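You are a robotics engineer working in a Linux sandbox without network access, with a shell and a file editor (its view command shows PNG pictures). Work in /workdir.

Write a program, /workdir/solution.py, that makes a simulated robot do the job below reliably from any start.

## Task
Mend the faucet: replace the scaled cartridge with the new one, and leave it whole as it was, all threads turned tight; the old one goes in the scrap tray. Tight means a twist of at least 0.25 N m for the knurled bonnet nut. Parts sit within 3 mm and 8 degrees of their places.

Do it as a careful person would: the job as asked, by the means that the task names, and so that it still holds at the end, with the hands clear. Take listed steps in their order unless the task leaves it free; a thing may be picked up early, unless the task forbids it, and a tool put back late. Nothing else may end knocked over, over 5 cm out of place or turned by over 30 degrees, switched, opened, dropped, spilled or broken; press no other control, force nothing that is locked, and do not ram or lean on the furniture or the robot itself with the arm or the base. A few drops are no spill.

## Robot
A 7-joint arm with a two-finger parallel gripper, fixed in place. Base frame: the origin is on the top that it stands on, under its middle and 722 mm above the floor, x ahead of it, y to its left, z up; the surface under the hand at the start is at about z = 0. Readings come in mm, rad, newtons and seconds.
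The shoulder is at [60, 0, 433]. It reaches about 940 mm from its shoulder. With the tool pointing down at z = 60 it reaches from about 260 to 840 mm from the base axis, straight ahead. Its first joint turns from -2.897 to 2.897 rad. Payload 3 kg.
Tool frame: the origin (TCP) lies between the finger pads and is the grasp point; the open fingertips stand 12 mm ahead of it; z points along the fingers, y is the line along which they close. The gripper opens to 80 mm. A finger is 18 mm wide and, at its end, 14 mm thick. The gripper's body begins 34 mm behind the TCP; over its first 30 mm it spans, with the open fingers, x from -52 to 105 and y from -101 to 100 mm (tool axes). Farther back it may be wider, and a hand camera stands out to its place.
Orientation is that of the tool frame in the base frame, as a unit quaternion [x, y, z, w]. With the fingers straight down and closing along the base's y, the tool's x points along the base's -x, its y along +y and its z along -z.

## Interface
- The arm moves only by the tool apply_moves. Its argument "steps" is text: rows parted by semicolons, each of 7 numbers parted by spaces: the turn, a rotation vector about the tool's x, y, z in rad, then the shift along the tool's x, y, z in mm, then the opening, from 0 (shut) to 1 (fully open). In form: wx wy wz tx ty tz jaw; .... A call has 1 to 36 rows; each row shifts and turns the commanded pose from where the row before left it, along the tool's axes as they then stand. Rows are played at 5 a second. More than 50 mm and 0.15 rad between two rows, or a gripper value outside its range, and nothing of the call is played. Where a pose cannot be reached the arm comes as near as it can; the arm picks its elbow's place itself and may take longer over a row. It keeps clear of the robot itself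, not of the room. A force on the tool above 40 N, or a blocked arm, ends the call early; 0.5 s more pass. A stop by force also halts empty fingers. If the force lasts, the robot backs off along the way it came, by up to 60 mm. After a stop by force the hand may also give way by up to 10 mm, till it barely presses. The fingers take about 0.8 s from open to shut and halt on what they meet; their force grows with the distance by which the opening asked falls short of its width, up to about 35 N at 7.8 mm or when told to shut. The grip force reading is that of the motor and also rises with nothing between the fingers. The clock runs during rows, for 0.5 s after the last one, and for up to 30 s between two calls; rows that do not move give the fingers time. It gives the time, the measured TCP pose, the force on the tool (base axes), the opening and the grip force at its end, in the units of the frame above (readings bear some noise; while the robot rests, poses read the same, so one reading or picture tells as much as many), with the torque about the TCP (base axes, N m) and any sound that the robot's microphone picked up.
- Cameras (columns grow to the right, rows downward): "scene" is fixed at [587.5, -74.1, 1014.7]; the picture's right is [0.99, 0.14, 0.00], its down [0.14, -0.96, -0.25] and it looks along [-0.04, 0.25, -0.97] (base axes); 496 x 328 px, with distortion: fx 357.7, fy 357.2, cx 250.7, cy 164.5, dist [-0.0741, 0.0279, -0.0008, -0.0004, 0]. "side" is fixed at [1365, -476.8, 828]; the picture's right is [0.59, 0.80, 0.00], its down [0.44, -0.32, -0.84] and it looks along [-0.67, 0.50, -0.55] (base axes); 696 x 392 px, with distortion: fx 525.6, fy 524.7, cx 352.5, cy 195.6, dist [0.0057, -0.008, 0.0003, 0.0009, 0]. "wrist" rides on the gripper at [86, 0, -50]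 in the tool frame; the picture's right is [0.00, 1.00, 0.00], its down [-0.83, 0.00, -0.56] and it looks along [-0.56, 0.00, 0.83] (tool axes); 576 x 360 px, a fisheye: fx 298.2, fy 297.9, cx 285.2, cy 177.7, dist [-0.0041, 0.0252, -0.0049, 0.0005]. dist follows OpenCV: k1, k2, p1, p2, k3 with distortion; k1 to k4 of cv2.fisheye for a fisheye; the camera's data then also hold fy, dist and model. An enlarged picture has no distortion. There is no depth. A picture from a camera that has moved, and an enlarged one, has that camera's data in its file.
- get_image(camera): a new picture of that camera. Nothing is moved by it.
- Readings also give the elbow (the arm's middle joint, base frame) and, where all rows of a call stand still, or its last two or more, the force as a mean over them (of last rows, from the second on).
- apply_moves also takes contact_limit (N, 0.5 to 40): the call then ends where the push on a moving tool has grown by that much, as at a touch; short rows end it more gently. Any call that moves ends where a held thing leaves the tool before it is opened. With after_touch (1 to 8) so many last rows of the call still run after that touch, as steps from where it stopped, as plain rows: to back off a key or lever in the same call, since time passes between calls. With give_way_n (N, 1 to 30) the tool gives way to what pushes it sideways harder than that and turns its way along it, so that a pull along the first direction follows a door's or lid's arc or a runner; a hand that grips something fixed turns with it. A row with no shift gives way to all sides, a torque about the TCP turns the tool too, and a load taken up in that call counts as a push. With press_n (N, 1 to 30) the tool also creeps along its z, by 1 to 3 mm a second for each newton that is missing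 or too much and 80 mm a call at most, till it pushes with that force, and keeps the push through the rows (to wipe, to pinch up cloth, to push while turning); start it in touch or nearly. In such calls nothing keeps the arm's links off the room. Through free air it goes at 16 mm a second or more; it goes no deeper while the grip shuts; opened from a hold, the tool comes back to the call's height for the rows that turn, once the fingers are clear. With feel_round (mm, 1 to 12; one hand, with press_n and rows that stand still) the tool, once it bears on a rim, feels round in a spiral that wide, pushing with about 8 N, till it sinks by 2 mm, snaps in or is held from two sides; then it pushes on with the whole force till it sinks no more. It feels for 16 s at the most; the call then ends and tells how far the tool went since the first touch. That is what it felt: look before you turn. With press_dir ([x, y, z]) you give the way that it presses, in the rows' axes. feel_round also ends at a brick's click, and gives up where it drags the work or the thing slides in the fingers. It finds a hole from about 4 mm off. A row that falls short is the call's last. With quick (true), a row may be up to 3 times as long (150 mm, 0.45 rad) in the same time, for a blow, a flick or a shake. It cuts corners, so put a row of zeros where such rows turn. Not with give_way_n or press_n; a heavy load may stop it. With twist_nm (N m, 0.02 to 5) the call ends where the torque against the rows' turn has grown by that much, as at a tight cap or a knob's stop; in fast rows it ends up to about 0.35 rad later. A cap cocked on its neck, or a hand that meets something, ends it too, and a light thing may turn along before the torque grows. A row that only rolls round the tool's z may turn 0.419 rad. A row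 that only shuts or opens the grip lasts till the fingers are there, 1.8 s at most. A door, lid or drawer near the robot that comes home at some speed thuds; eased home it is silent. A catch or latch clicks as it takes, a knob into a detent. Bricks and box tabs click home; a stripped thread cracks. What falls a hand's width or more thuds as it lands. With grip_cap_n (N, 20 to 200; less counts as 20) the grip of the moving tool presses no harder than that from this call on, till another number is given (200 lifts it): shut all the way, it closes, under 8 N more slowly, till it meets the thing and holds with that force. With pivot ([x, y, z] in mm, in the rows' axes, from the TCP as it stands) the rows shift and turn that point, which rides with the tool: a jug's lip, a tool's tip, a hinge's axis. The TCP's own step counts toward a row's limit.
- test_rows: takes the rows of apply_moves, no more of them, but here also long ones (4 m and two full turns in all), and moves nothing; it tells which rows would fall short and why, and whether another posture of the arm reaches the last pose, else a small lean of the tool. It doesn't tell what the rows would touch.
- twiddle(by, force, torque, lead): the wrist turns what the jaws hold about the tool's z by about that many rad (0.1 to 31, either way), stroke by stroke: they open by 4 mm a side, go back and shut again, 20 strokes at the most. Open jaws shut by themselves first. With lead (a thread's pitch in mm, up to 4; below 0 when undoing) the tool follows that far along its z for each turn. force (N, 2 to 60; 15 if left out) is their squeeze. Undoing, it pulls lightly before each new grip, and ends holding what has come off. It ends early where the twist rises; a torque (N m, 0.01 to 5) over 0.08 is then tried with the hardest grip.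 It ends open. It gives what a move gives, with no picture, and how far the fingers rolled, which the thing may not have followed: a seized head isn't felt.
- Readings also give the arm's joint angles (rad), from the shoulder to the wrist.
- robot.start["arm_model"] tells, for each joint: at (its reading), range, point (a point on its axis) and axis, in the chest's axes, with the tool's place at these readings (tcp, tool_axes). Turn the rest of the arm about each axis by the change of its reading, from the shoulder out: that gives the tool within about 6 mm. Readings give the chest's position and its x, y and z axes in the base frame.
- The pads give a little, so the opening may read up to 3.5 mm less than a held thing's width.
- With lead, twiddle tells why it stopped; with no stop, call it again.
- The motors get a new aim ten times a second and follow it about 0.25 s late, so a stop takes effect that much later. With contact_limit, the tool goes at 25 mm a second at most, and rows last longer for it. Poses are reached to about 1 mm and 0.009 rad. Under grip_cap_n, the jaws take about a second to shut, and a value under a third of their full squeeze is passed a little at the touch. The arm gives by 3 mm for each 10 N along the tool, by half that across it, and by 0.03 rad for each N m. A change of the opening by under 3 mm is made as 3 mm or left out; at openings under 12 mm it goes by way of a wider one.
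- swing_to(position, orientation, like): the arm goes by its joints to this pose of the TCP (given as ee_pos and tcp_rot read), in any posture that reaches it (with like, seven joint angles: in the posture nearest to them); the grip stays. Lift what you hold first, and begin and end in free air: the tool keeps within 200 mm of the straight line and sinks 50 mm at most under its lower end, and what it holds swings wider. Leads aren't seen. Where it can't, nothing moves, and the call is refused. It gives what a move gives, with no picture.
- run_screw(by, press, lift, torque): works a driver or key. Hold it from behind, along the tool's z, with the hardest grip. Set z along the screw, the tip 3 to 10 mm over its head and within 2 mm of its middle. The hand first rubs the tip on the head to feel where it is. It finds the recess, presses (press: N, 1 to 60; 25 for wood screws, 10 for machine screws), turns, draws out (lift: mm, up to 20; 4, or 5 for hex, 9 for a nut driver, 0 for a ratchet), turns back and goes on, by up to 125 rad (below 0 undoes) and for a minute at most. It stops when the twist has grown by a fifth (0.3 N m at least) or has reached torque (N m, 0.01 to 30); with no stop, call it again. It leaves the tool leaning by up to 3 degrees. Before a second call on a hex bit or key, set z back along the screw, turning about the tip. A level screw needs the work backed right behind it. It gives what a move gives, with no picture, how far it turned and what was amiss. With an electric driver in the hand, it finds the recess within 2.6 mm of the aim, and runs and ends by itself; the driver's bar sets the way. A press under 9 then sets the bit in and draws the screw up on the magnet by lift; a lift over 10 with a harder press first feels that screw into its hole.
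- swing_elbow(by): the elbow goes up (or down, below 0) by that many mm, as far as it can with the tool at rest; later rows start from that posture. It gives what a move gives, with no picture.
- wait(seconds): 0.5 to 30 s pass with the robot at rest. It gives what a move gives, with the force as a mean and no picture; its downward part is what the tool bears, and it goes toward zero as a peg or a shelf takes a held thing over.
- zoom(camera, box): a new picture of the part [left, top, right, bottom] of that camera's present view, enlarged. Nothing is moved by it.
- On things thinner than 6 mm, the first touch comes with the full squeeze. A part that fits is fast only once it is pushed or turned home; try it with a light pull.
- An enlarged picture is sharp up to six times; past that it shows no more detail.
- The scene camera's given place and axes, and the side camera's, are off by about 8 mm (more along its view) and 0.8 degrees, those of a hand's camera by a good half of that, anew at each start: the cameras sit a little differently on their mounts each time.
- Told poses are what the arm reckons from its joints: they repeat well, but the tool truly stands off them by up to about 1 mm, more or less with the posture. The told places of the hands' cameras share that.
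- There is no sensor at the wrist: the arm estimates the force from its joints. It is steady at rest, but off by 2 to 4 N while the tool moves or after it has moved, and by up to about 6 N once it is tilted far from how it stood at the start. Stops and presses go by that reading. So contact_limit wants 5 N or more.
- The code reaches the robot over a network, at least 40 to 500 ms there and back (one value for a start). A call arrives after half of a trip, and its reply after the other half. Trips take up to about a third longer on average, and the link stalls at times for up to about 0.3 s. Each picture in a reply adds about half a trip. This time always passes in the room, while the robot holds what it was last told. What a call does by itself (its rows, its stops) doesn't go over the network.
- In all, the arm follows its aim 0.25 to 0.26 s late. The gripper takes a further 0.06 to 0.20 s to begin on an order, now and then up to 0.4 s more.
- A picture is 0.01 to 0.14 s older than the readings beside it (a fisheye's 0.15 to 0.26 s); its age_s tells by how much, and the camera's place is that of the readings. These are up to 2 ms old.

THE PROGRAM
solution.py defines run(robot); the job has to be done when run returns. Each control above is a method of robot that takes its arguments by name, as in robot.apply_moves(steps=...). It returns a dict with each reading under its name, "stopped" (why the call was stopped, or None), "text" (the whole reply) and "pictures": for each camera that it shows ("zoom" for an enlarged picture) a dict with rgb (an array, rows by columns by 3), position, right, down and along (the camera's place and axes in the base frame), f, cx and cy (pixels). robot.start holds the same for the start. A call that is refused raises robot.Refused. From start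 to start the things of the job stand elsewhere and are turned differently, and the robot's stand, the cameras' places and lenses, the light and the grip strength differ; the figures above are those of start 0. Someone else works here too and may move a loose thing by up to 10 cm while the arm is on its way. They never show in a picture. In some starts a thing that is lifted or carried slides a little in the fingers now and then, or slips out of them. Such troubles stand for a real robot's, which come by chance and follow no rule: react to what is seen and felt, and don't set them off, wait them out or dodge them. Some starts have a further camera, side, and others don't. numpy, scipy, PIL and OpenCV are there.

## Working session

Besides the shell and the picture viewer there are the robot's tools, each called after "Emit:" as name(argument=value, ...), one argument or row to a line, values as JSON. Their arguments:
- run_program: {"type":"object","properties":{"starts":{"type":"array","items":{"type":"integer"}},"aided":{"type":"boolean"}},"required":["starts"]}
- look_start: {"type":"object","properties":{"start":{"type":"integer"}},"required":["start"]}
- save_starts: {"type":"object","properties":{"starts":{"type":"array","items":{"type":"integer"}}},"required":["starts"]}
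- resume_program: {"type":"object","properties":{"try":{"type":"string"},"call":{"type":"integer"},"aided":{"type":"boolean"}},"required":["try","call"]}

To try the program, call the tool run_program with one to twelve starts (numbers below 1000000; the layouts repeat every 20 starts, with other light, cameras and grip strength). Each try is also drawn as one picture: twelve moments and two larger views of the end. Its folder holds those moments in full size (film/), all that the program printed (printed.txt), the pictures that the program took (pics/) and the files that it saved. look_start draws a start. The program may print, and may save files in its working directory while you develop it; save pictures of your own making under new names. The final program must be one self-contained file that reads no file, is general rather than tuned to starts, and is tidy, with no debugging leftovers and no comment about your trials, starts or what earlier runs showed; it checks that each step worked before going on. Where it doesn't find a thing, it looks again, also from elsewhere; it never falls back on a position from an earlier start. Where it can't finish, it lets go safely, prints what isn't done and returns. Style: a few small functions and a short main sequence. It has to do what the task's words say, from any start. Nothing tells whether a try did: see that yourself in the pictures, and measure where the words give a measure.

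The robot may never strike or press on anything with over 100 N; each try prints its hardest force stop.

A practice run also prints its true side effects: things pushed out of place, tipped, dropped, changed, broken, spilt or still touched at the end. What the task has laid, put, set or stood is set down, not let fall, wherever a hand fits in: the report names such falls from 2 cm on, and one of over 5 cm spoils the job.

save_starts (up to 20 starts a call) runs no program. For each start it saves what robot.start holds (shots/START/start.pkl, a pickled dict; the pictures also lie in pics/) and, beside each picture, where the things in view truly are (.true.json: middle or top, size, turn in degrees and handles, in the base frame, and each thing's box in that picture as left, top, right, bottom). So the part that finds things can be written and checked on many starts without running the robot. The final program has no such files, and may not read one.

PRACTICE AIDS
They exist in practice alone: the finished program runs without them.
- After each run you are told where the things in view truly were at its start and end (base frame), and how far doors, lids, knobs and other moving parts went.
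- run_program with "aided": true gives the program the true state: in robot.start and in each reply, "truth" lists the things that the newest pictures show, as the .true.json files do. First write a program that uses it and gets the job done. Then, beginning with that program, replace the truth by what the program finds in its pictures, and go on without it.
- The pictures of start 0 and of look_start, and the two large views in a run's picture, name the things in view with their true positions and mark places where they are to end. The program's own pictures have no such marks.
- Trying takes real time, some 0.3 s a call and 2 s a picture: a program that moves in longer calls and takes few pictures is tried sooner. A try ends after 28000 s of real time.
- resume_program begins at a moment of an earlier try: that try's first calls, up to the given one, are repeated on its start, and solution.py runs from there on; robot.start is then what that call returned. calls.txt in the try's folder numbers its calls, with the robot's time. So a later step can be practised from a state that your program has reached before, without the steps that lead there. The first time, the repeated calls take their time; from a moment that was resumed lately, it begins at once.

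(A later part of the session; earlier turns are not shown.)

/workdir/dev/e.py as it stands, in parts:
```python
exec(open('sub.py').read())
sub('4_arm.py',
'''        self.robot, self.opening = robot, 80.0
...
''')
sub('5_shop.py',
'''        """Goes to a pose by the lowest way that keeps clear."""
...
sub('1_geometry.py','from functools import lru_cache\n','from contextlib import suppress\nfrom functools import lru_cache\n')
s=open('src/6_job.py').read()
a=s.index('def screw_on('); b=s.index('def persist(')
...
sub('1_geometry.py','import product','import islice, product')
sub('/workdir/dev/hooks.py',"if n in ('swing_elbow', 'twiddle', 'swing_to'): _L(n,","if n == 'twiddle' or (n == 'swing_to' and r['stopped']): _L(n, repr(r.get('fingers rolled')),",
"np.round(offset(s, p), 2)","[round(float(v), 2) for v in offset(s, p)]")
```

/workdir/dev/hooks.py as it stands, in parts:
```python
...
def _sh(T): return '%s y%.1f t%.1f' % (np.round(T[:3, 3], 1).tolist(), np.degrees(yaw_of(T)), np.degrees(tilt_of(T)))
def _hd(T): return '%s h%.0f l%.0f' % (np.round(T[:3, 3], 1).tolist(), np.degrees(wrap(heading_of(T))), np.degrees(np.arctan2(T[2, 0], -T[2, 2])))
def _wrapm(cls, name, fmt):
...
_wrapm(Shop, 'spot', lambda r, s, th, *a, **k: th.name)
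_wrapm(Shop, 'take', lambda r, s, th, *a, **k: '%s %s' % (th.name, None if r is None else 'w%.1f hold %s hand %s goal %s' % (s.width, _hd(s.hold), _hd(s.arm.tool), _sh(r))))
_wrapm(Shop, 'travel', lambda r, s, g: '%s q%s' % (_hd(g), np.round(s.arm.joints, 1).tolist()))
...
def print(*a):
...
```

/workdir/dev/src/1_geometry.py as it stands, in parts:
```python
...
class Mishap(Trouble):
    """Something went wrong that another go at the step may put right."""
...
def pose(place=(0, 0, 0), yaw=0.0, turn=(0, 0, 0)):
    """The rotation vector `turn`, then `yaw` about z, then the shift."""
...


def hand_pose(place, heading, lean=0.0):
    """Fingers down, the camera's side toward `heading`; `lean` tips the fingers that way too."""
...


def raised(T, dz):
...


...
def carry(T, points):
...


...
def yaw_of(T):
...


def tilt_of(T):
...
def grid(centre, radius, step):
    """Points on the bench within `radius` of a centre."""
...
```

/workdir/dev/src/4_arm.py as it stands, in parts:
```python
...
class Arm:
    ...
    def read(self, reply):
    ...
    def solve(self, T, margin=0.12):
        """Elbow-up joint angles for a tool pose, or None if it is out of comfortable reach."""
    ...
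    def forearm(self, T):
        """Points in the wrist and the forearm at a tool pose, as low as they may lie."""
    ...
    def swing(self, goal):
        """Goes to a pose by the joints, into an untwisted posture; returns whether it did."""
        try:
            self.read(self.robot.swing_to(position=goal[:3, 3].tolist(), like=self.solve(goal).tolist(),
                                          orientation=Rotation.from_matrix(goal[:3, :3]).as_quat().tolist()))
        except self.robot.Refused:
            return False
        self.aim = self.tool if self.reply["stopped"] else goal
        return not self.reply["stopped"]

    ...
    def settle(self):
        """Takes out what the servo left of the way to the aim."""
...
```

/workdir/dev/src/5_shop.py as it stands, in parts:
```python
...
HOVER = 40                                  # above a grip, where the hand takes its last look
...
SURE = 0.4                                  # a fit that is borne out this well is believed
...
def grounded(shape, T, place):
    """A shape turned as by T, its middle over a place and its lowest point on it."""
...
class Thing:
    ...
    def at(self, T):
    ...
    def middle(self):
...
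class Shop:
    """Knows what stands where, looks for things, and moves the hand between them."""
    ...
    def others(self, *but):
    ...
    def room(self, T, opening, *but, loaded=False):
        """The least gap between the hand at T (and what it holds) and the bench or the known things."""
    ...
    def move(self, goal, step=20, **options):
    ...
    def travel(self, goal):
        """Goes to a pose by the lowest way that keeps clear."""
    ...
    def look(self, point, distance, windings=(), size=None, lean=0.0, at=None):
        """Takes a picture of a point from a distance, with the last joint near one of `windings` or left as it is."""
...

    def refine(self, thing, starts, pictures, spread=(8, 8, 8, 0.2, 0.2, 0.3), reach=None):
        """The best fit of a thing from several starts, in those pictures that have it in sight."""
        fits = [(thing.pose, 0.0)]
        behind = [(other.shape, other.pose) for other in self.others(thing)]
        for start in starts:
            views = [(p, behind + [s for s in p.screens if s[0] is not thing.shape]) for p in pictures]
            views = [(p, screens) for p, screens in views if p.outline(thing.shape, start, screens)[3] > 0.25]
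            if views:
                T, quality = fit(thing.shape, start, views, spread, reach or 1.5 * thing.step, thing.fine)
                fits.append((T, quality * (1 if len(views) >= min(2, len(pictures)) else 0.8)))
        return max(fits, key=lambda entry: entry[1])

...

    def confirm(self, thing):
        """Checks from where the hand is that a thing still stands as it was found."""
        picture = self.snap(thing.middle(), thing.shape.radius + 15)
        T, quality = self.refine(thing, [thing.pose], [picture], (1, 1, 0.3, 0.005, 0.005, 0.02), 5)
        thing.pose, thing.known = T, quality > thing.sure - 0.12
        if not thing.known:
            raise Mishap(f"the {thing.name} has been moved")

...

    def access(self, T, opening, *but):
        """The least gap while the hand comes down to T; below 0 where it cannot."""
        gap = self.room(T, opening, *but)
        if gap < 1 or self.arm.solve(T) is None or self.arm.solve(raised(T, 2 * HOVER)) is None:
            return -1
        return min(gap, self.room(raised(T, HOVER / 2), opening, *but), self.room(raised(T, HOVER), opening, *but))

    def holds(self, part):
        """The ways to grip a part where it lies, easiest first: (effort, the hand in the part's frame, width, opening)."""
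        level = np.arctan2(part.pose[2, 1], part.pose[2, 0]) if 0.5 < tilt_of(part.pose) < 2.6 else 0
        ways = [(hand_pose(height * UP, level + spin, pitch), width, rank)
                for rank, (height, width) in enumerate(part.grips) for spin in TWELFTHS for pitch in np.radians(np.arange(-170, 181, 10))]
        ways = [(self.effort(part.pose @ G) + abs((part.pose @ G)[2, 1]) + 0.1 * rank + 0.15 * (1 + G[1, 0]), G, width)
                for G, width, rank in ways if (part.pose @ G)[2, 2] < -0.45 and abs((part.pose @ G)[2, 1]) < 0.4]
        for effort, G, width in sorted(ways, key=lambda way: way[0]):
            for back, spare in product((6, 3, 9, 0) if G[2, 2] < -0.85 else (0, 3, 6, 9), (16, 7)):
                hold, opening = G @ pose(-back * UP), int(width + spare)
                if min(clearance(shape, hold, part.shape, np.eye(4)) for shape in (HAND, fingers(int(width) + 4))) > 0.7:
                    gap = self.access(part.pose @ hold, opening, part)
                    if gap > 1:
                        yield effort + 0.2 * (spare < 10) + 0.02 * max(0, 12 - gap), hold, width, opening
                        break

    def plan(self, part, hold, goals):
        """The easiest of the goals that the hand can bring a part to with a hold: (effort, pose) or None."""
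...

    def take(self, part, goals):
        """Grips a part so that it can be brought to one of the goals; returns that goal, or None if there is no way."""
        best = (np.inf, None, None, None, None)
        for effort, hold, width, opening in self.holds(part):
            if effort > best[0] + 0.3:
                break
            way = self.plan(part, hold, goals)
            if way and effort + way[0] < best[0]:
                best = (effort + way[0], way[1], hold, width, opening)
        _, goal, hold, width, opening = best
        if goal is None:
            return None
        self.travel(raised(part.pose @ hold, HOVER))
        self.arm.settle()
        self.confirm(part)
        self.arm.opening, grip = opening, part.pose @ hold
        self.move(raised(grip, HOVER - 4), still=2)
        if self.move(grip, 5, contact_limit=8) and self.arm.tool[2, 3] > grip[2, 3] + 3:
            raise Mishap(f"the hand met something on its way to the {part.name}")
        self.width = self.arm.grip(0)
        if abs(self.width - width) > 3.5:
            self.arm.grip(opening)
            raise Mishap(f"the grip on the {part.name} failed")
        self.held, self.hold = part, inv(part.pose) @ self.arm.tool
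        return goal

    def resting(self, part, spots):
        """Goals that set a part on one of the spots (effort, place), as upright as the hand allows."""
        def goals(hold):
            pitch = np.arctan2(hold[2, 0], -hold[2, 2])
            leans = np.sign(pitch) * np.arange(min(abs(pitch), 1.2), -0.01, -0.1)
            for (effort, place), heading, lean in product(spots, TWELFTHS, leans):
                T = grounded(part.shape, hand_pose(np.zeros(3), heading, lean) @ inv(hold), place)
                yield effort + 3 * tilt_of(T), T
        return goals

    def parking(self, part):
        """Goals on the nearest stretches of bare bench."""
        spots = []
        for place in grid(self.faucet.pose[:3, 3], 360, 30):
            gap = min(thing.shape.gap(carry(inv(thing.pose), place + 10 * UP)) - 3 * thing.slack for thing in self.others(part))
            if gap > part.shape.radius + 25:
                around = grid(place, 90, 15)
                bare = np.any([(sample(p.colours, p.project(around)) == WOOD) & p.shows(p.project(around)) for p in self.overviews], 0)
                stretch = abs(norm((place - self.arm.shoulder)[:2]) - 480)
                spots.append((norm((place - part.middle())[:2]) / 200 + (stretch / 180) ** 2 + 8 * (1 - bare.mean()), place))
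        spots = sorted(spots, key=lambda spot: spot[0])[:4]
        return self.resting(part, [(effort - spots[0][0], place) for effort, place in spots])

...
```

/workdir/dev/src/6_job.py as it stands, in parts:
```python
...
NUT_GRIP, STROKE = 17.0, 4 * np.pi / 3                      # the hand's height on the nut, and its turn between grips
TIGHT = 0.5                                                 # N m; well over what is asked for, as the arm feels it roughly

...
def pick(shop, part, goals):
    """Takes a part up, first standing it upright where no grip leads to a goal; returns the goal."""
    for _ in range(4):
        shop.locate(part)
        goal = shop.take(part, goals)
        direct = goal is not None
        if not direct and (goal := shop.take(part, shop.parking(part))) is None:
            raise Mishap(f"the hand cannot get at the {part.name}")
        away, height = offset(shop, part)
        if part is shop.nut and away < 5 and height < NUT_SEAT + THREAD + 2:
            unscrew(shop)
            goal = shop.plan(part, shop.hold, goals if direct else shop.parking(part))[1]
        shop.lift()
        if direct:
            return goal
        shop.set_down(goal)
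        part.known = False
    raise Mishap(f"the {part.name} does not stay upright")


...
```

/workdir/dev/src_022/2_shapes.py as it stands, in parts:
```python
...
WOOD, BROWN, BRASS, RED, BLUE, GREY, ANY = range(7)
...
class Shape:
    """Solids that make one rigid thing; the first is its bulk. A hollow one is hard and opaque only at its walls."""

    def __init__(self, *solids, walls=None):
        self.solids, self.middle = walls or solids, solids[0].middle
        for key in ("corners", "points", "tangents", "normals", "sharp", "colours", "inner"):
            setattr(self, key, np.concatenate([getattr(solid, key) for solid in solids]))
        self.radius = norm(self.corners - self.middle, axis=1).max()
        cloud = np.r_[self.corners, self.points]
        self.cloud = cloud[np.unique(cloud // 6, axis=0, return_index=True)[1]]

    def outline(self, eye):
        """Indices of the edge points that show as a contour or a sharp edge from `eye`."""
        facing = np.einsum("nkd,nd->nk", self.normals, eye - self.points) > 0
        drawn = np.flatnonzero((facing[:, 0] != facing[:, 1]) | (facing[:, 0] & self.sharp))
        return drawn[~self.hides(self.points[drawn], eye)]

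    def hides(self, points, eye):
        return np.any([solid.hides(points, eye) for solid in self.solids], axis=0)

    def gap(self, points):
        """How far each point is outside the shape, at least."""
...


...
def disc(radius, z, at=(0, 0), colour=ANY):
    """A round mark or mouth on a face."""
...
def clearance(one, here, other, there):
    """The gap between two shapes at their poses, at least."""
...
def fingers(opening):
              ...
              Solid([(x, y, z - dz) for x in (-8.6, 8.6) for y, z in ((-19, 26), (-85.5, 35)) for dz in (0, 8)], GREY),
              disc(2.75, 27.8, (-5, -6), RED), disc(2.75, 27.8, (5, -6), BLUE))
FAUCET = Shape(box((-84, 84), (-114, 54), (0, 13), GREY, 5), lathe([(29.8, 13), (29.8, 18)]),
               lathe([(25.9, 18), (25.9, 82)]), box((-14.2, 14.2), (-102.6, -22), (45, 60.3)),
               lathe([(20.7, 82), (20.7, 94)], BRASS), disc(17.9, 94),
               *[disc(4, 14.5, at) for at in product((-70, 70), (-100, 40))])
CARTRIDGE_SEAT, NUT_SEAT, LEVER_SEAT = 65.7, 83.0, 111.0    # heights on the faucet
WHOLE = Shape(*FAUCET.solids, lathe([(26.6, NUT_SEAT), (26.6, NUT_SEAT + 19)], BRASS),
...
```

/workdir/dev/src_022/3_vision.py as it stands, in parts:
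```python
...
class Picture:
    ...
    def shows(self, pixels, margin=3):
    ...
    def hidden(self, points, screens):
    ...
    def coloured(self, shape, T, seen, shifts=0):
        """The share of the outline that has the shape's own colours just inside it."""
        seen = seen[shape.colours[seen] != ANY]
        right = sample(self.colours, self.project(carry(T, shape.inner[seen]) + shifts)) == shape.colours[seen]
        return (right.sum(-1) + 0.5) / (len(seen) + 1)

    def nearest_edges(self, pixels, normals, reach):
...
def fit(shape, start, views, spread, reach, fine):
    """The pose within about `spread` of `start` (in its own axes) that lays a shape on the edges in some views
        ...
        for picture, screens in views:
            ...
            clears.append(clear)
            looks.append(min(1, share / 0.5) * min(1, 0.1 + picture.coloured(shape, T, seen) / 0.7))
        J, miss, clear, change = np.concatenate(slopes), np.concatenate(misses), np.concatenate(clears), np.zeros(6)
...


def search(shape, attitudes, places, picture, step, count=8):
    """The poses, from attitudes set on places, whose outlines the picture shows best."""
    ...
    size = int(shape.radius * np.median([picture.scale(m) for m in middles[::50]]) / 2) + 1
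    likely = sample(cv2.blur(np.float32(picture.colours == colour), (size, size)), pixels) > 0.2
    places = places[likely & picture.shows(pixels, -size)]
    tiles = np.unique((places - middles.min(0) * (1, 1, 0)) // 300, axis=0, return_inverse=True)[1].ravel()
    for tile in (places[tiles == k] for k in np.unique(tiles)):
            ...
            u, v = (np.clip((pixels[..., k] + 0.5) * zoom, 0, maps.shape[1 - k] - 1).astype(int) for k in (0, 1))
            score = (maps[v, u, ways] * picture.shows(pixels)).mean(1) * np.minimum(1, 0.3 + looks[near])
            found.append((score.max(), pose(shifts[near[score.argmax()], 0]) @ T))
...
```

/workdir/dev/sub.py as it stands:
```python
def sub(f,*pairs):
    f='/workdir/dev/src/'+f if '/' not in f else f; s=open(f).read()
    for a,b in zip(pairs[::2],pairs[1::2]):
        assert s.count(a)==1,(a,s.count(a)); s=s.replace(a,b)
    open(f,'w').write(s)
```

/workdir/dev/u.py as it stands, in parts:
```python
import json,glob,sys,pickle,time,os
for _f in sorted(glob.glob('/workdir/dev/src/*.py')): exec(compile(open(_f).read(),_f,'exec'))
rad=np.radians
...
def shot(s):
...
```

```bash
cd /workdir; cat > dev/t.py <<'E'
exec(open('/workdir/dev/sub.py').read())
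def cut(f,a,b,new):
    f='/workdir/dev/src/'+f; s=open(f).read(); i=s.index(a); j=s.index(b,i) if b else len(s); open(f,'w').write(s[:i]+new+s[j:])
open('/workdir/dev/sub.py','a').write('''
def cut(f,a,b,new):
    f='/workdir/dev/src/'+f; s=open(f).read(); i=s.index(a); j=s.index(b,i) if b else len(s); open(f,'w').write(s[:i]+new+s[j:])
''')
sub('2_shapes.py',
'''    """Solids that make one rigid thing; the first is its bulk. A hollow one is hard and opaque only at its walls."""

    def __init__(self, *solids, walls=None):
        self.solids, self.middle = walls or solids, solids[0].middle
''','''    """Solids that make one rigid thing; the first is its bulk. A hollow one is hard and opaque only at its walls.
    `tint` is the share of it that should show its own colours: little for chrome, which mirrors the bench."""

    def __init__(self, *solids, walls=None, tint=0.7):
        self.solids, self.middle, self.tint = walls or solids, solids[0].middle, tint
''',
'''disc(2.75, 27.8, (5, -6), BLUE))''','''disc(2.75, 27.8, (5, -6), BLUE), tint=0.35)''')
sub('3_vision.py',
'''        """The share of the outline that has the shape's own colours just inside it."""''',
'''        """How well the shape's own colours show just inside its outline (0 to 1)."""''',
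'''        return (right.sum(-1) + 0.5) / (len(seen) + 1)
''','''        return np.minimum(1, 0.1 + (right.sum(-1) + 0.5) / (len(seen) + 1) / shape.tint)
''',
'''min(1, share / 0.5) * min(1, 0.1 + picture.coloured(shape, T, seen) / 0.7))''','''min(1, share / 0.5) * picture.coloured(shape, T, seen))''',
'''.mean(1) * np.minimum(1, 0.3 + looks[near])''','''.mean(1) * looks[near]''',
'''def search(shape, attitudes, places, picture, step, count=8):''','''def search(shape, attitudes, places, picture, step, screens=(), count=8):''',
'''    places = places[likely & picture.shows(pixels, -size)]
''','''    places = places[likely & ~picture.hidden(middles, screens)]
''',
'''(size, size)), pixels) > 0.2''','''(size, size)), pixels) > 0.3 * shape.tint''')
sub('4_arm.py',
'''        try:
            self.read(self.robot.swing_to(position=goal[:3, 3].tolist(), like=self.solve(goal).tolist(),
''','''        posture = self.solve(goal)
        try:
            self.read(self.robot.swing_to(position=goal[:3, 3].tolist(), like=list(self.joints if posture is None else posture),
''')
cut('5_shop.py','    def refine(','    def confirm(','''    def screens(self, thing, picture):
        """What may hide a thing in a picture."""
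        return [(other.shape, other.pose) for other in self.others(thing)] + [s for s in picture.screens if s[0] is not thing.shape]

    def refine(self, thing, starts, pictures, spread=(8, 8, 8, 0.2, 0.2, 0.3), reach=None):
        """The best fit of a thing from several starts, in those pictures that have it in sight."""
        fits = [(thing.pose, 0.0)]
        for start in starts:
            views = [(picture, self.screens(thing, picture)) for picture in pictures]
            views = [(picture, screens) for picture, screens in views if picture.outline(thing.shape, start, screens)[3] > 0.25]
            if views:
                T, quality = fit(thing.shape, start, views, spread, reach or 1.5 * thing.step, thing.fine)
                fits.append((T, quality * (1 if len(views) >= min(2, len(pictures)) else 0.8)))
        return max(fits, key=lambda entry: entry[1])

    def spot(self, thing, pictures, centre, radius):
        """Searches pictures for a thing that rests within a radius of a centre: on the bench, the plate or the spout."""
        places, spread = grid(centre, radius, thing.step), (15, 15, 3, 0.01, 0.01, 0.15)
        if thing.grips and self.faucet.known:
            local, spread = carry(inv(self.faucet.pose), places), (8, 8, 8, 0.2, 0.2, 0.3)
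            plate, body, spout = (solid.gap(local + height * UP) for solid, height in zip(LEDGES, (5, 50, 50)))
            places = np.r_[places[plate > -10], places[(plate < 0) & (body > 12)] + 13 * UP, places[(spout < 0) & (body > 9)] + 60 * UP]
        starts = [T for picture in pictures
                  for T in search(thing.shape, thing.attitudes, places, picture, thing.step, self.screens(thing, picture))]
        return self.refine(thing, starts, pictures, spread)

    def inspect(self, thing):
        """Finds a thing near where it should be, in close pictures from two sides; returns them if it is there."""
        size, starts = thing.shape.radius + 25, [thing.pose]
        pictures = [self.look(thing.middle(), 140 + 1.5 * size, (), size, at=thing)]
        if pictures[0] is None:
            return None
        if thing.grips and not thing.known and norm((thing.pose - self.faucet.pose)[:2, 3]) < 80:
            starts += [pose(carry(self.faucet.pose, z * UP), yaw_of(thing.pose)) for z in np.arange(CARTRIDGE_SEAT, 135, 5)]
        T, quality = self.refine(thing, starts, pictures)
        if quality < 0.65:
            T, quality = max((T, quality), self.spot(thing, pictures, thing.middle(), size), key=lambda entry: entry[1])
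        thing.known = False
        if quality < 0.7 * SURE:
            return None
        thing.at(T)
        winding, ray = self.arm.winding(self.arm.aim), (T - pictures[0].pose)[:3, 3]
        pictures += filter(None, [self.look(thing.middle(), 140 + 1.5 * size, [winding - 1.6, winding + 1.6], size, at=thing)])
        T, _ = self.refine(thing, [pose(depth * ray / norm(ray)) @ T for depth in (0, -7, 7, -15, 15)], pictures)
        T, quality = self.refine(thing, [T], pictures, reach=3)
        if thing in (self.old, self.new):
            spun, borne = self.refine(thing, [T @ pose(yaw=spin) for spin in TWELFTHS[1:]], pictures, reach=3)
            T, quality = (spun, borne) if borne > quality + 0.02 else (T, quality)
        if tilt_of(T) < 0.15:
            level, borne = self.refine(thing, [pose(T[:3, 3], yaw_of(T))], pictures, (3, 3, 3, 0.002, 0.002, 0.1), 3)
            T = level if borne > 0.9 * quality else T
        thing.pose, thing.known = T, quality > thing.sure
        return pictures if thing.known else None

    def locate(self, thing):
        """Finds a thing anew, near where it was or by searching the bench around; returns close pictures of it."""
        last, pictures = thing.pose, self.inspect(thing)
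        for place in grid(last[:3, 3], 400, 200)[[6, 2, 5, 7, 10, 0, 4, 8, 12]]:
            if pictures:
                return pictures
            thing.known = False
            views = list(filter(None, (self.look(place, 450, [winding], 200) for winding in (2.1, 0, -2.1))))
            thing.pose, quality = self.spot(thing, views, place, 200)
            pictures = quality > 0.7 * SURE and self.inspect(thing)
        thing.pose, thing.known = last, False
        raise Mishap(f"the {thing.name} is nowhere to be seen")

''')
cut('5_shop.py','    def access(','    def holds(','''    def access(self, T, opening, *but):
        """The least gap while the hand goes in to T along its fingers and comes straight up; below 0 where it cannot."""
        gap, hover = self.room(T, opening, *but), T @ pose(-HOVER * UP)
        if gap < 1 or any(self.arm.solve(P) is None for P in (T, hover, raised(hover, HOVER))):
            return -1
        return min(gap, *(self.room(P, opening, *but) for P in (T @ pose(-HOVER / 2 * UP), hover, raised(T, HOVER / 2), raised(T, HOVER))))

''')
cut('5_shop.py','    def take(','    def resting(','''    def choose(self, part, goals):
        """The easiest way to grip a part and bring it to one of the goals: (goal, hold, width, opening) or None."""
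        least, best = np.inf, None
        for effort, hold, width, opening in self.holds(part):
            if effort > least + 0.3:
                break
            way = self.plan(part, hold, goals)
            if way and effort + way[0] < least:
                least, best = effort + way[0], (way[1], hold, width, opening)
        return best

    def take(self, part, hold, width, opening):
        """Grips a part by a hold, after a last look at it."""
        self.arm.opening = opening
        self.travel(part.pose @ hold @ pose(-HOVER * UP))
        self.arm.settle()
        self.confirm(part)
        grip = part.pose @ hold
        self.move(grip @ pose((4 - HOVER) * UP), still=1)
        if self.move(grip, 5, contact_limit=8) and norm((self.arm.tool - grip)[:3, 3]) > 5:
            self.move(grip @ pose(-HOVER * UP), 10)
            raise Mishap(f"the hand met something on its way to the {part.name}")
        self.width = self.arm.grip(0)
        if abs(self.width - width) > 3.5:
            self.arm.grip(opening)
            self.move(grip @ pose(-HOVER * UP), 10)
            raise Mishap(f"the grip on the {part.name} failed")
        self.held, self.hold = part, inv(part.pose) @ self.arm.tool

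''')
sub('5_shop.py',
'''                yield effort + 3 * tilt_of(T), T
''','''                yield effort + 3 * tilt_of(T) + 4 * abs(T[2, 1]) * (part is self.lever and tilt_of(T) > 0.6), T
''',
'''        """Goals that set a part on one of the spots (effort, place), as upright as the hand allows."""''',
'''        """Goals that set a part on one of the spots (effort, place), as upright as the hand allows.
        On its side, the lever lies still only with its handle level."""''',
'''        """Goals on the nearest stretches of bare bench."""''','''        """Goals on the nearest stretches of bare bench that do not lie beyond the spout."""''',
'''                spots.append((norm((place - part.middle())[:2]) / 200 + (stretch / 180) ** 2 + 8 * (1 - bare.mean()), place))
''','''                x, y, _ = carry(inv(self.faucet.pose), place)
                spots.append((norm((place - part.middle())[:2]) / 200 + (stretch / 180) ** 2 + 8 * (1 - bare.mean()) + (abs(x) < -y), place))
''')
sub('2_shapes.py','''CARTRIDGE_SEAT, NUT_SEAT, LEVER_SEAT =''','''LEDGES = [Shape(FAUCET.solids[k]) for k in (0, 2, 3)]       # plate, body and spout
CARTRIDGE_SEAT, NUT_SEAT, LEVER_SEAT =''')
sub('6_job.py',
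'''        goal = shop.take(part, goals)
        direct = goal is not None
        if not direct and (goal := shop.take(part, shop.parking(part))) is None:
            raise Mishap(f"the hand cannot get at the {part.name}")
''','''        direct = shop.choose(part, goals)
        way = direct or shop.choose(part, shop.parking(part))
        if not way:
            raise Mishap(f"the hand cannot get at the {part.name}")
        goal = way[0]
        shop.take(part, *way[1:])
''',
'TIGHT = 0.5 ','TIGHT = 0.65')
sub('/workdir/dev/hooks.py',"""_wrapm(Shop, 'take', lambda r, s, th, *a, **k: '%s %s' % (th.name, None if r is None else 'w%.1f hold %s hand %s goal %s' % (s.width, _hd(s.hold), _hd(s.arm.tool), _sh(r))))""",
"""_wrapm(Shop, 'take', lambda r, s, th, *a, **k: '%s w%.1f hold %s hand %s' % (th.name, s.width, _hd(s.hold), _hd(s.arm.tool)))
_wrapm(Shop, 'choose', lambda r, s, th, *a, **k: '%s %s' % (th.name, r and 'hold %s hand %s goal %s by %s' % (_hd(r[1]), _hd(th.pose @ r[1]), _sh(r[0]), _hd(r[0] @ r[1]))))""")
E
python3 dev/t.py; python3 - <<'E'
exec(open('/workdir/dev/u.py').read())
print(grid((0,0),400,200)[[6, 2, 5, 7, 10, 0, 4, 8, 12]], len(grid((0,0),400,200)))
st,T=shot(3); print({k:{a:b for a,b in v.items() if a in('centre','top','yaw')} for k,v in T.items()})
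E
```

```text
[[   0.    0.    0.]
 [-200.    0.    0.]
 [   0. -200.    0.]
 [   0.  200.    0.]
 [ 200.    0.    0.]
 [-400.    0.    0.]
 [   0. -400.    0.]
 [   0.  400.    0.]
 [ 400.    0.    0.]] 13
{'new cartridge': {'centre': [736.0, 389.0, 32.0], 'yaw': -111.0}, 'knurled bonnet nut': {'centre': [590.0, 216.0, 93.0], 'yaw': -135.0}, 'faucet lever': {'centre': [567.0, 239.0, 129.0], 'yaw': -135.0}, 'scrap tray': {'centre': [385.0, 39.0, 14.0], 'yaw': -135.0}, 'faucet leaflet': {'centre': [723.0, 75.0, 133.0], 'yaw': -133.0}}
```

```bash
cd /workdir; cat > dev/t.py <<'E'
exec(open('/workdir/dev/sub.py').read())
cut('5_shop.py','    def locate(','    def confirm(','''    def locate(self, thing):
        """Finds a thing anew, near where it was or by searching the bench around; returns close pictures of it."""
        last = thing.pose
        if pictures := self.inspect(thing):
            return pictures
        for place in sorted(grid(last[:3, 3], 400, 200), key=lambda place: norm(place - last[:3, 3]))[:9]:
            views = list(filter(None, (self.look(place, 450, [winding], 200) for winding in (2.1, 0, -2.1))))
            thing.pose, quality = self.spot(thing, views, place, 200)
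            if quality > 0.7 * SURE and (pictures := self.inspect(thing)):
                return pictures
        thing.pose = last
        raise Mishap(f"the {thing.name} is nowhere to be seen")

''')
sub('5_shop.py','''        if pictures[0] is None:
            return None
        if thing.grips and not thing.known and norm((thing.pose - self.faucet.pose)[:2, 3]) < 80:
            starts += [pose(carry(self.faucet.pose, z * UP), yaw_of(thing.pose)) for z in np.arange(CARTRIDGE_SEAT, 135, 5)]
''','''        if thing.grips and not thing.known and norm((thing.pose - self.faucet.pose)[:2, 3]) < 80:
            starts += [pose(carry(self.faucet.pose, z * UP), yaw_of(thing.pose)) for z in np.arange(CARTRIDGE_SEAT, 135, 5)]
        thing.known = False
''','''        pictures = [self.look(thing.middle(), 140 + 1.5 * size, (), size, at=thing)]
''','''        pictures = list(filter(None, [self.look(thing.middle(), 140 + 1.5 * size, (), size, at=thing)]))
''','''        thing.known = False
        if quality < 0.7 * SURE:''','''        if quality < 0.7 * SURE:''')
E
python3 dev/t.py; cat > dev/bench.py <<'E'
exec(open('/workdir/dev/u.py').read())
from multiprocessing import Pool
class Fake:
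    class Refused(Exception): pass
    def __init__(s,st): s.start=st
class Wood:
    colours=np.zeros((9,9),int)
    def project(s,p): return np.ones((len(p),2))*4
    def shows(s,p): return np.ones(len(p),bool)
def world(n):
    st,T=shot(n); shop=Shop(Fake(st)); shop.overviews=[Wood()]
    P=lambda k:pose((*T[k]['centre'][:2],0),rad(T[k]['yaw']))
    shop.faucet.at(P('knurled bonnet nut'))
    for th,k in ((shop.tray,'scrap tray'),(shop.leaflet,'faucet leaflet'),(shop.carton,'valve box')):
        if k in T and 'centre' in T[k]: th.at(P(k))
    return shop
def scatter(shop,part,rest,rng):
    F=shop.faucet.pose
    while True:
        r,a=rng.uniform(45,220),rng.uniform(0,2*np.pi); loc=np.array([r*np.cos(a),r*np.sin(a),0]); z=13*(LEDGES[0].gap(loc+5*UP)<0)
        R={'up':pose(),'down':pose(turn=(np.pi+(0.08 if part is shop.lever else 0),0,0)),
           'side':pose(turn=(0,np.pi/2*rng.choice([-1,1]),0))@pose(yaw=0 if part is shop.lever else rng.uniform(0,7))}[rest]
        if part is shop.lever and rest=='side': R=pose(turn=(0.14,0,0))@R
        T=grounded(part.shape,pose(yaw=rng.uniform(0,7))@R,carry(F,loc)+z*UP)
        if all(clearance(part.shape,raised(T,1.6),o.shape,o.pose)>0 for o in shop.others(part)): return T,r
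def seat_goals(shop,part,seat,yaws):
    def goals(hold):
        if hold[2, 2] < -0.88 and hold[2, 3] > part.grips[0][0]:
            for yaw in yaws: yield 0, raised(shop.faucet.pose, seat) @ pose(yaw=yaw)
    return goals
def case(a):
    n,name,rest,seed=a; shop=world(n); part=getattr(shop,name); rng=np.random.default_rng(seed); F=shop.faucet.pose
    if name!='new': shop.new.at(raised(F,CARTRIDGE_SEAT))
    if name=='lever': shop.nut.at(raised(F,NUT_SEAT))
    T,r=scatter(shop,part,rest,rng); part.at(T); t=time.process_time()
    goals=seat_goals(shop,part,*{'lever':(112,[0]),'nut':(88,TWELFTHS),'new':(65.7,[0])}[name]); tilts=[]
    for k in range(4):
        if shop.choose(part,goals): return a,r,'ok',tilts,time.process_time()-t
        w=shop.choose(part,shop.parking(part))
        if not w: return a,r,'nogrip',tilts,time.process_time()-t
        G=w[0]; tl=np.degrees(tilt_of(G)); tilts.append(int(tl))
        to=0 if tl<{'lever':42,'nut':62,'new':33}[name] else 90 if tl<112 or name=='new' else 180
        ax=np.cross(UP,G[:3,2]); ax/=norm(ax)+1e-9
        part.at(grounded(part.shape,pose(turn=ax*rad(to-tl))@G,carry(G,part.shape.middle)*(1,1,0)))
    return a,r,'loop',tilts,time.process_time()-t
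if __name__=='__main__':
    N=int(sys.argv[1]); kinds=[k.split('-') for k in sys.argv[2:]] or [(n,r) for n in ('lever','nut','new') for r in ('up','side','down') if (n,r)!=('new','down')]
    R=Pool(os.cpu_count()).map(case,[(i%20,n,r,i) for n,r in kinds for i in range(N)],1)
    for n,r in kinds:
        x=[e for e in R if e[0][1:3]==(n,r)]
        print(n,r,'ok',sum(e[2]=='ok' for e in x),'/',len(x),'regrips %.1f'%np.mean([len(e[3]) for e in x if e[2]=='ok']),'cpu max %.0f'%max(e[4] for e in x),'first tilt',sorted(e[3][0] for e in x if e[3])[::6],
              [(e[0][3],int(e[1]),e[2][0],*e[3]) for e in x if e[2]!='ok'][:9])
E
nproc; export OMP_NUM_THREADS=1; time python3 dev/bench.py 40
```

```text
2
Still running in the background as job /tmp/bash_jobs.1000/c48aa901faa8 (pid 5506).
```

```bash
cat /tmp/bash_jobs.1000/c48aa901faa8/stdout; tail -4 /tmp/bash_jobs.1000/c48aa901faa8/stderr
```

```text
2
lever up ok 34 / 40 regrips 0.1 cpu max 5 first tilt [0] [(6, 139, 'n'), (8, 90, 'n'), (18, 114, 'n'), (19, 118, 'n'), (32, 73, 'n'), (38, 130, 'n')]
lever side ok 0 / 40 regrips nan cpu max 2 first tilt [66, 66] [(0, 156, 'n'), (1, 116, 'n'), (2, 150, 'n'), (3, 61, 'n'), (4, 210, 'n'), (5, 185, 'l', 76, 66, 66, 66), (6, 139, 'n'), (7, 154, 'n'), (8, 76, 'n')]
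lever down ok 0 / 40 regrips nan cpu max 21 first tilt [76, 86, 86, 86, 96, 96, 116] [(0, 187, 'l', 86, 66, 66, 66), (1, 134, 'l', 86, 66, 66, 66), (2, 90, 'l', 96, 52, 52, 52), (3, 61, 'l', 115, 86, 66, 66), (4, 210, 'l', 86, 66, 66, 66), (5, 54, 'l', 76, 52, 52, 52), (6, 139, 'l', 116, 95, 66, 66), (7, 97, 'l', 86, 66, 66, 66), (8, 90, 'l', 106, 52, 52, 52)]
nut up ok 36 / 40 regrips 0.0 cpu max 5 first tilt [] [(3, 120, 'n'), (10, 68, 'n'), (23, 127, 'n'), (38, 130, 'n')]
nut side ok 33 / 40 regrips 1.0 cpu max 3 first tilt [5, 12, 17, 22, 41, 56] [(2, 90, 'n'), (6, 139, 'n'), (20, 57, 'n'), (22, 109, 'n'), (27, 167, 'n'), (36, 76, 'n'), (38, 130, 'n')]
nut down ok 34 / 40 regrips 2.0 cpu max 43 first tilt [81, 91, 91, 91, 96, 102] [(3, 120, 'n'), (6, 139, 'l', 115, 115, 115, 115), (10, 68, 'n'), (23, 127, 'n'), (38, 130, 'n'), (39, 132, 'l', 121, 91, 66, 66)]
new up ok 40 / 40 regrips 0.0 cpu max 4 first tilt [0] []
new side ok 20 / 40 regrips 1.3 cpu max 5 first tilt [0, 12, 26, 66] [(0, 156, 'n'), (1, 134, 'n'), (2, 90, 'n'), (6, 139, 'n'), (8, 123, 'n'), (9, 205, 'n'), (11, 67, 'n'), (14, 140, 'n'), (15, 166, 'n')]

real	10m25.926s
user	20m31.085s
sys	0m6.014s
```

```bash
cd /workdir; cat > dev/t.py <<'E'
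import sys; sys.argv=['x']; __name__='m'
exec(open('/workdir/dev/bench.py').read())
def why(shop,T,opening,*but):
    bodies = [('hand',HAND, T), ('fing',fingers(opening), T)]
    g=[(carry(at, shape.corners)[:, 2].min(),n+'-bench') for n,shape, at in bodies]
    for th in shop.others(*but):
        g.append((th.shape.gap(carry(inv(th.pose), shop.arm.forearm(T))).min() - 70,'arm-'+th.name))
        g+=[(clearance(s,a,th.shape,th.pose)-th.slack,n+'-'+th.name) for n,s,a in bodies]
    m=min(g); return '%s %.0f'%(m[1],m[0])
for n,name,rest,seed in [(6,'lever','up',6),(8,'lever','up',8),(18,'lever','up',18),(19,'lever','up',19),(3,'nut','up',3),(10,'nut','up',10),(18,'nut','up',38),(7,'nut','side',27),(0,'lever','side',0),(4,'lever','side',4),(5,'lever','side',5)]:
    shop=world(n); part=getattr(shop,name); rng=np.random.default_rng(seed); F=shop.faucet.pose
    shop.new.at(raised(F,CARTRIDGE_SEAT))
    T,r=scatter(shop,part,rest,rng); part.at(T); H=list(shop.holds(part))
    c=carry(T,(0,0,9)); print(name,rest,'local',carry(inv(F),c).round(),'reach',int(norm(c[:2]-(60,0))),len(H),[(round(float(h[0]),1),int(np.degrees(np.arctan2(h[1][2,0],-h[1][2,2])))) for h in H[:8]])
    print('    ',[(why(shop,hand_pose(c+4*UP,h),52,part),shop.arm.solve(hand_pose(c+4*UP,h)) is not None) for h in TWELFTHS[::3]])
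E
python3 dev/t.py
```

```text
lever up local [-77. 116.   9.] reach 467 0 []
     [('hand-leaflet -2', True), ('hand-leaflet -24', True), ('hand-leaflet -21', True), ('hand-leaflet -24', True)]
lever up local [36. 83.  9.] reach 477 0 []
     [('hand-leaflet -59', True), ('hand-faucet -7', True), ('hand-leaflet -59', True), ('hand-leaflet -61', True)]
lever up local [ -23. -112.   22.] reach 636 0 []
     [('hand-faucet -14', True), ('fing-faucet -1', False), ('hand-faucet -14', True), ('hand-faucet -16', True)]
lever up local [106. -53.   9.] reach 553 0 []
     [('fing-faucet -6', True), ('hand-faucet -11', True), ('fing-faucet -6', True), ('hand-faucet -11', True)]
nut up local [-120.   16.    9.] reach 689 0 []
     [('hand-leaflet -1', True), ('hand-leaflet -4', False), ('hand-leaflet -1', True), ('hand-leaflet -4', True)]
nut up local [-26. -64.  22.] reach 613 0 []
     [('hand-faucet -23', True), ('fing-faucet -9', False), ('hand-faucet -23', True), ('hand-faucet -16', True)]
nut up local [  0. 130.   9.] reach 520 0 []
     [('hand-leaflet -59', True), ('hand-leaflet -8', True), ('hand-leaflet -59', True), ('hand-leaflet -60', True)]
nut side local [-66. 154.  27.] reach 496 0 []
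     [('hand-leaflet -43', True), ('hand-leaflet -52', True), ('hand-leaflet -48', True), ('hand-leaflet -52', True)]
lever side local [ -8. 157.  22.] reach 562 0 []
     [('hand-leaflet -9', True), ('hand-leaflet -10', False), ('hand-leaflet -9', True), ('fing-bench 14', True)]
lever side local [-220.  -13.   22.] reach 283 0 []
     [("hand-robot's stand -6", True), ("hand-robot's stand 4", True), ("hand-robot's stand -6", True), ("hand-robot's stand 4", True)]
lever side local [  77. -178.   22.] reach 474 2 [(0.6, 140), (0.8, 150)]
     [('hand-faucet -1', True), ('fing-bench 14', True), ('hand-faucet -1', True), ('hand-faucet 1', True)]
```

```bash
cd /workdir; ls dev dev/src; cat dev/build.sh; wc -l dev/src/*; cat dev/src/1_geometry.py dev/src/2_shapes.py
```

```text
dev:
ba0.py
bench.py
build.sh
core.py
dims.py
drops.py
e.py
exp.py
he0.npy
hooks.py
lg.sh
lib0.py
lib1.py
m.png
models.py
mont.py
o0.png
o1.png
o2.png
o3.png
o4.png
o5.png
o6.png
o7.png
old
ov.py
ov_scene.png
ov_side.png
ov_wrist.png
shapes.py
slips.py
src
src_017
src_022
sub.py
t.py
u.py
u2.py
util.py

dev/src:
1_geometry.py
2_shapes.py
3_vision.py
4_arm.py
5_shop.py
6_job.py
#!/bin/bash
cd /workdir; cat dev/src/*.py > solution.py
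for f in "$@"; do cat dev/$f.py >> solution.py; done
python3 -m py_compile solution.py && wc -l solution.py
   82 dev/src/1_geometry.py
  115 dev/src/2_shapes.py
  154 dev/src/3_vision.py
  122 dev/src/4_arm.py
  333 dev/src/5_shop.py
  315 dev/src/6_job.py
 1121 total
"""Replaces the cartridge of a mixer faucet.

Lengths are in mm; poses are 4x4 matrices in the base frame. The faucet and its parts have their own z
along their axis, with the spout, the handle and the lug toward their own -y. Everything is found by
laying its shape on the edges and colours of a picture, and the same shapes keep the hand clear.
"""
from contextlib import suppress
from functools import lru_cache
from itertools import product

import cv2
import numpy as np
from numpy.linalg import inv, norm
from scipy.optimize import least_squares
from scipy.spatial import ConvexHull
from scipy.spatial.transform import Rotation

UP = np.array([0.0, 0.0, 1.0])
TWELFTHS = np.arange(12) * np.pi / 6


class Trouble(Exception):
    """The job cannot go on."""


class Mishap(Trouble):
    """Something went wrong that another go at the step may put right."""


# ---------------------------------------------------------------- poses

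def pose(place=(0, 0, 0), yaw=0.0, turn=(0, 0, 0)):
    """The rotation vector `turn`, then `yaw` about z, then the shift."""
    c, s, T = np.cos(yaw), np.sin(yaw), np.eye(4)
    T[:3, :3] = np.array([[c, -s, 0], [s, c, 0], [0, 0, 1]]) @ cv2.Rodrigues(np.array(turn, float))[0]
    T[:3, 3] = place
    return T


def hand_pose(place, heading, lean=0.0):
    """Fingers down, the camera's side toward `heading`; `lean` tips the fingers that way too."""
    return pose(place, heading, (np.pi, 0, 0)) @ pose(turn=(0, lean, 0))


def raised(T, dz):
    return pose(dz * UP) @ T


def nudged(T, x):
    return T @ pose(x[:3], turn=x[3:])


def carry(T, points):
    return np.asarray(points) @ T[:3, :3].T + T[:3, 3]


def rotvec(T):
    return Rotation.from_matrix(T[:3, :3]).as_rotvec()


def heading_of(T):
    return np.arctan2(T[1, 1], T[0, 1]) + np.pi / 2


def yaw_of(T):
    return np.arctan2(T[1, 0] - T[0, 1], T[0, 0] + T[1, 1])


def tilt_of(T):
    return np.arccos(np.clip(T[2, 2], -1, 1))


def wrap(angle):
    return (angle + np.pi) % (2 * np.pi) - np.pi


def grid(centre, radius, step):
    """Points on the bench within `radius` of a centre."""
    x, y = np.mgrid[-radius:radius + 1:step, -radius:radius + 1:step].reshape(2, -1)
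    return np.c_[x + centre[0], y + centre[1], 0 * x][np.hypot(x, y) <= radius].astype(float)


# ---------------------------------------------------------------- shapes

WOOD, BROWN, BRASS, RED, BLUE, GREY, ANY = range(7)
# log(red / green) and log(green / blue) of each colour, less those of the bench
HUES = np.array([(0, 0), (0.13, 0.04), (0.12, 0.65), (0.6, -0.15), (-0.38, -0.6), (-0.14, -0.24)], np.float32)


class Solid:
    """A convex body: its face planes, and points along its edges with the two faces that meet there."""

    def __init__(self, corners, colour=ANY, spacing=2.5):
        hull = ConvexHull(corners)
        self.corners, self.middle = hull.points, hull.points.mean(0)
        self.planes = np.unique(hull.equations.round(5), axis=0)
        face, corner = np.nonzero(hull.neighbors > np.arange(len(hull.neighbors))[:, None])
        normals = hull.equations[np.c_[face, hull.neighbors[face, corner]], :3]
        start, end = (hull.points[hull.simplices[face, (corner + k) % 3]] for k in (1, 2))
        bend, length = (normals[:, 0] * normals[:, 1]).sum(1), norm(end - start, axis=1)
        count = np.where(bend < 0.9999, np.round(length / spacing + 0.4), 0).astype(int)
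        edge = np.repeat(np.arange(len(count)), count)
        share = np.concatenate([(np.arange(n) + 0.5) / max(n, 1) for n in count])
        self.points = start[edge] + share[:, None] * (end - start)[edge]
        self.tangents, self.normals = ((end - start) / length[:, None])[edge], normals[edge]
        self.sharp, self.colours = bend[edge] < 0.6, np.full(len(edge), colour)
        self.inner = self.points + 0.25 * (self.middle - self.points)

    def hides(self, points, eye):
        here, there = (p @ self.planes[:, :3].T + self.planes[:, 3] + 0.02 for p in (points, eye))
        crossing = here / np.where(here == there, 1e-9, here - there)
        enter = np.where(here > there, crossing, 0).max(1)
        return np.maximum(enter, 0) < np.where(here > there, 1, np.where(here > 0, 0, crossing)).min(1)


class Shape:
    """Solids that make one rigid thing; the first is its bulk. A hollow one is hard and opaque only at its walls.
    `tint` is the share of it that should show its own colours: little for chrome, which mirrors the bench."""

    def __init__(self, *solids, walls=None, tint=0.7):
        self.solids, self.middle, self.tint = walls or solids, solids[0].middle, tint
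        for key in ("corners", "points", "tangents", "normals", "sharp", "colours", "inner"):
            setattr(self, key, np.concatenate([getattr(solid, key) for solid in solids]))
        self.radius = norm(self.corners - self.middle, axis=1).max()
        cloud = np.r_[self.corners, self.points]
        self.cloud = cloud[np.unique(cloud // 6, axis=0, return_index=True)[1]]

    def outline(self, eye):
        """Indices of the edge points that show as a contour or a sharp edge from `eye`."""
        facing = np.einsum("nkd,nd->nk", self.normals, eye - self.points) > 0
        drawn = np.flatnonzero((facing[:, 0] != facing[:, 1]) | (facing[:, 0] & self.sharp))
        return drawn[~self.hides(self.points[drawn], eye)]

    def hides(self, points, eye):
        return np.any([solid.hides(points, eye) for solid in self.solids], axis=0)

    def gap(self, points):
        """How far each point is outside the shape, at least."""
        return np.min([(points @ s.planes[:, :3].T + s.planes[:, 3]).max(-1) for s in self.solids], axis=0)


def box(x, y, z, *look):
    return Solid(list(product(x, y, z)), *look)


def lathe(profile, *look, sides=36, at=(0, 0)):
    """A turned body from (radius, height) pairs."""
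    angles = (np.arange(sides) + 0.5) * 2 * np.pi / sides
    return Solid([(at[0] + r * np.cos(a), at[1] + r * np.sin(a), z) for r, z in profile for a in angles], *look)


def disc(radius, z, at=(0, 0), colour=ANY):
    """A round mark or mouth on a face."""
    return lathe([(radius, z - 0.05), (radius, z + 0.05)], colour, sides=12 if radius < 5 else 32, at=at)


def clearance(one, here, other, there):
    """The gap between two shapes at their poses, at least."""
    T = inv(there) @ here
    rough = other.gap(carry(T, one.middle)) - one.radius
    return rough if rough > 30 else min(other.gap(carry(T, one.cloud)).min(), one.gap(carry(inv(T), other.cloud)).min())


def cartridge(colour):
    return Shape(lathe([(17.25, 0.3), (17.25, 32.2)], colour), lathe([(11.9, 32.2), (11.9, 44.4), (10.7, 45.6)], colour),
                 box((-4.5, 4.5), (-4.5, 4.5), (45.6, 63.6), GREY, 1.5), box((-3, 3), (-20, -17), (19, 32), RED, 1.5))


@lru_cache
def fingers(opening):
    return Shape(*[Solid([(x * half, side * (opening / 2 + y), z) for x in (-1, 1) for half, thick, z
                          in ((9, 14, 12), (9, 16, -8), (10.5, 27, -33)) for y in (0, thick)], ANY, 4) for side in (-1, 1)])


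NUT = Shape(lathe([(27, 0), (27, 19)], BRASS, sides=12), disc(12.6, 19), disc(20.9, 0))
LEVER = Shape(lathe([(21.8, 0), (21.8, 25.5), (21.1, 27), (19.3, 27.7)]),
              Solid([(x, y, z - dz) for x in (-8.6, 8.6) for y, z in ((-19, 26), (-85.5, 35)) for dz in (0, 8)], GREY),
              disc(2.75, 27.8, (-5, -6), RED), disc(2.75, 27.8, (5, -6), BLUE), tint=0.35)
FAUCET = Shape(box((-84, 84), (-114, 54), (0, 13), GREY, 5), lathe([(29.8, 13), (29.8, 18)]),
               lathe([(25.9, 18), (25.9, 82)]), box((-14.2, 14.2), (-102.6, -22), (45, 60.3)),
               lathe([(20.7, 82), (20.7, 94)], BRASS), disc(17.9, 94),
               *[disc(4, 14.5, at) for at in product((-70, 70), (-100, 40))])
LEDGES = [Shape(FAUCET.solids[k]) for k in (0, 2, 3)]       # plate, body and spout
CARTRIDGE_SEAT, NUT_SEAT, LEVER_SEAT = 65.7, 83.0, 111.0    # heights on the faucet
WHOLE = Shape(*FAUCET.solids, lathe([(26.6, NUT_SEAT), (26.6, NUT_SEAT + 19)], BRASS),
              *[Solid(solid.corners + LEVER_SEAT * UP, solid.colours[0]) for solid in LEVER.solids])
TRAY = Shape(Solid([(x * (56 + r * np.cos(a)), y * (41 + r * np.sin(a)), z) for x, y in product((-1, 1), repeat=2)
                    for a in TWELFTHS[:4] for r, z in ((6.5, 0), (8, 28))], RED, 4),
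             walls=[box((-59, 59), (-44, 44), (0, 4))] + [box((-60, 60), (44 * s, 47 * s), (1, 28)) for s in (-1, 1)]
             + [box((59 * s, 62 * s), (-45, 45), (1, 28)) for s in (-1, 1)])
LEAFLET = Shape(Solid([(x, y, z) for x in (-210, 210) for y, z in ((-96, 0), (40, 265), (96, 0))], GREY, 10))
CARTON = Shape(box((-40, 40), (-30, 30), (0, 50), BLUE, 5))
STAND = Shape(box((-150, 150), (-145, 190), (0, 100), ANY, 10))
HAND = Shape(box((-28, 28), (-101, 101), (-100, -34), ANY, 6), box((60, 105), (-17, 17), (-80, -36), ANY, 6),
             box((-52, 70), (-18, 18), (-100, -55), ANY, 6), lathe([(58, -100), (58, -260)], ANY, 12, sides=12))
```

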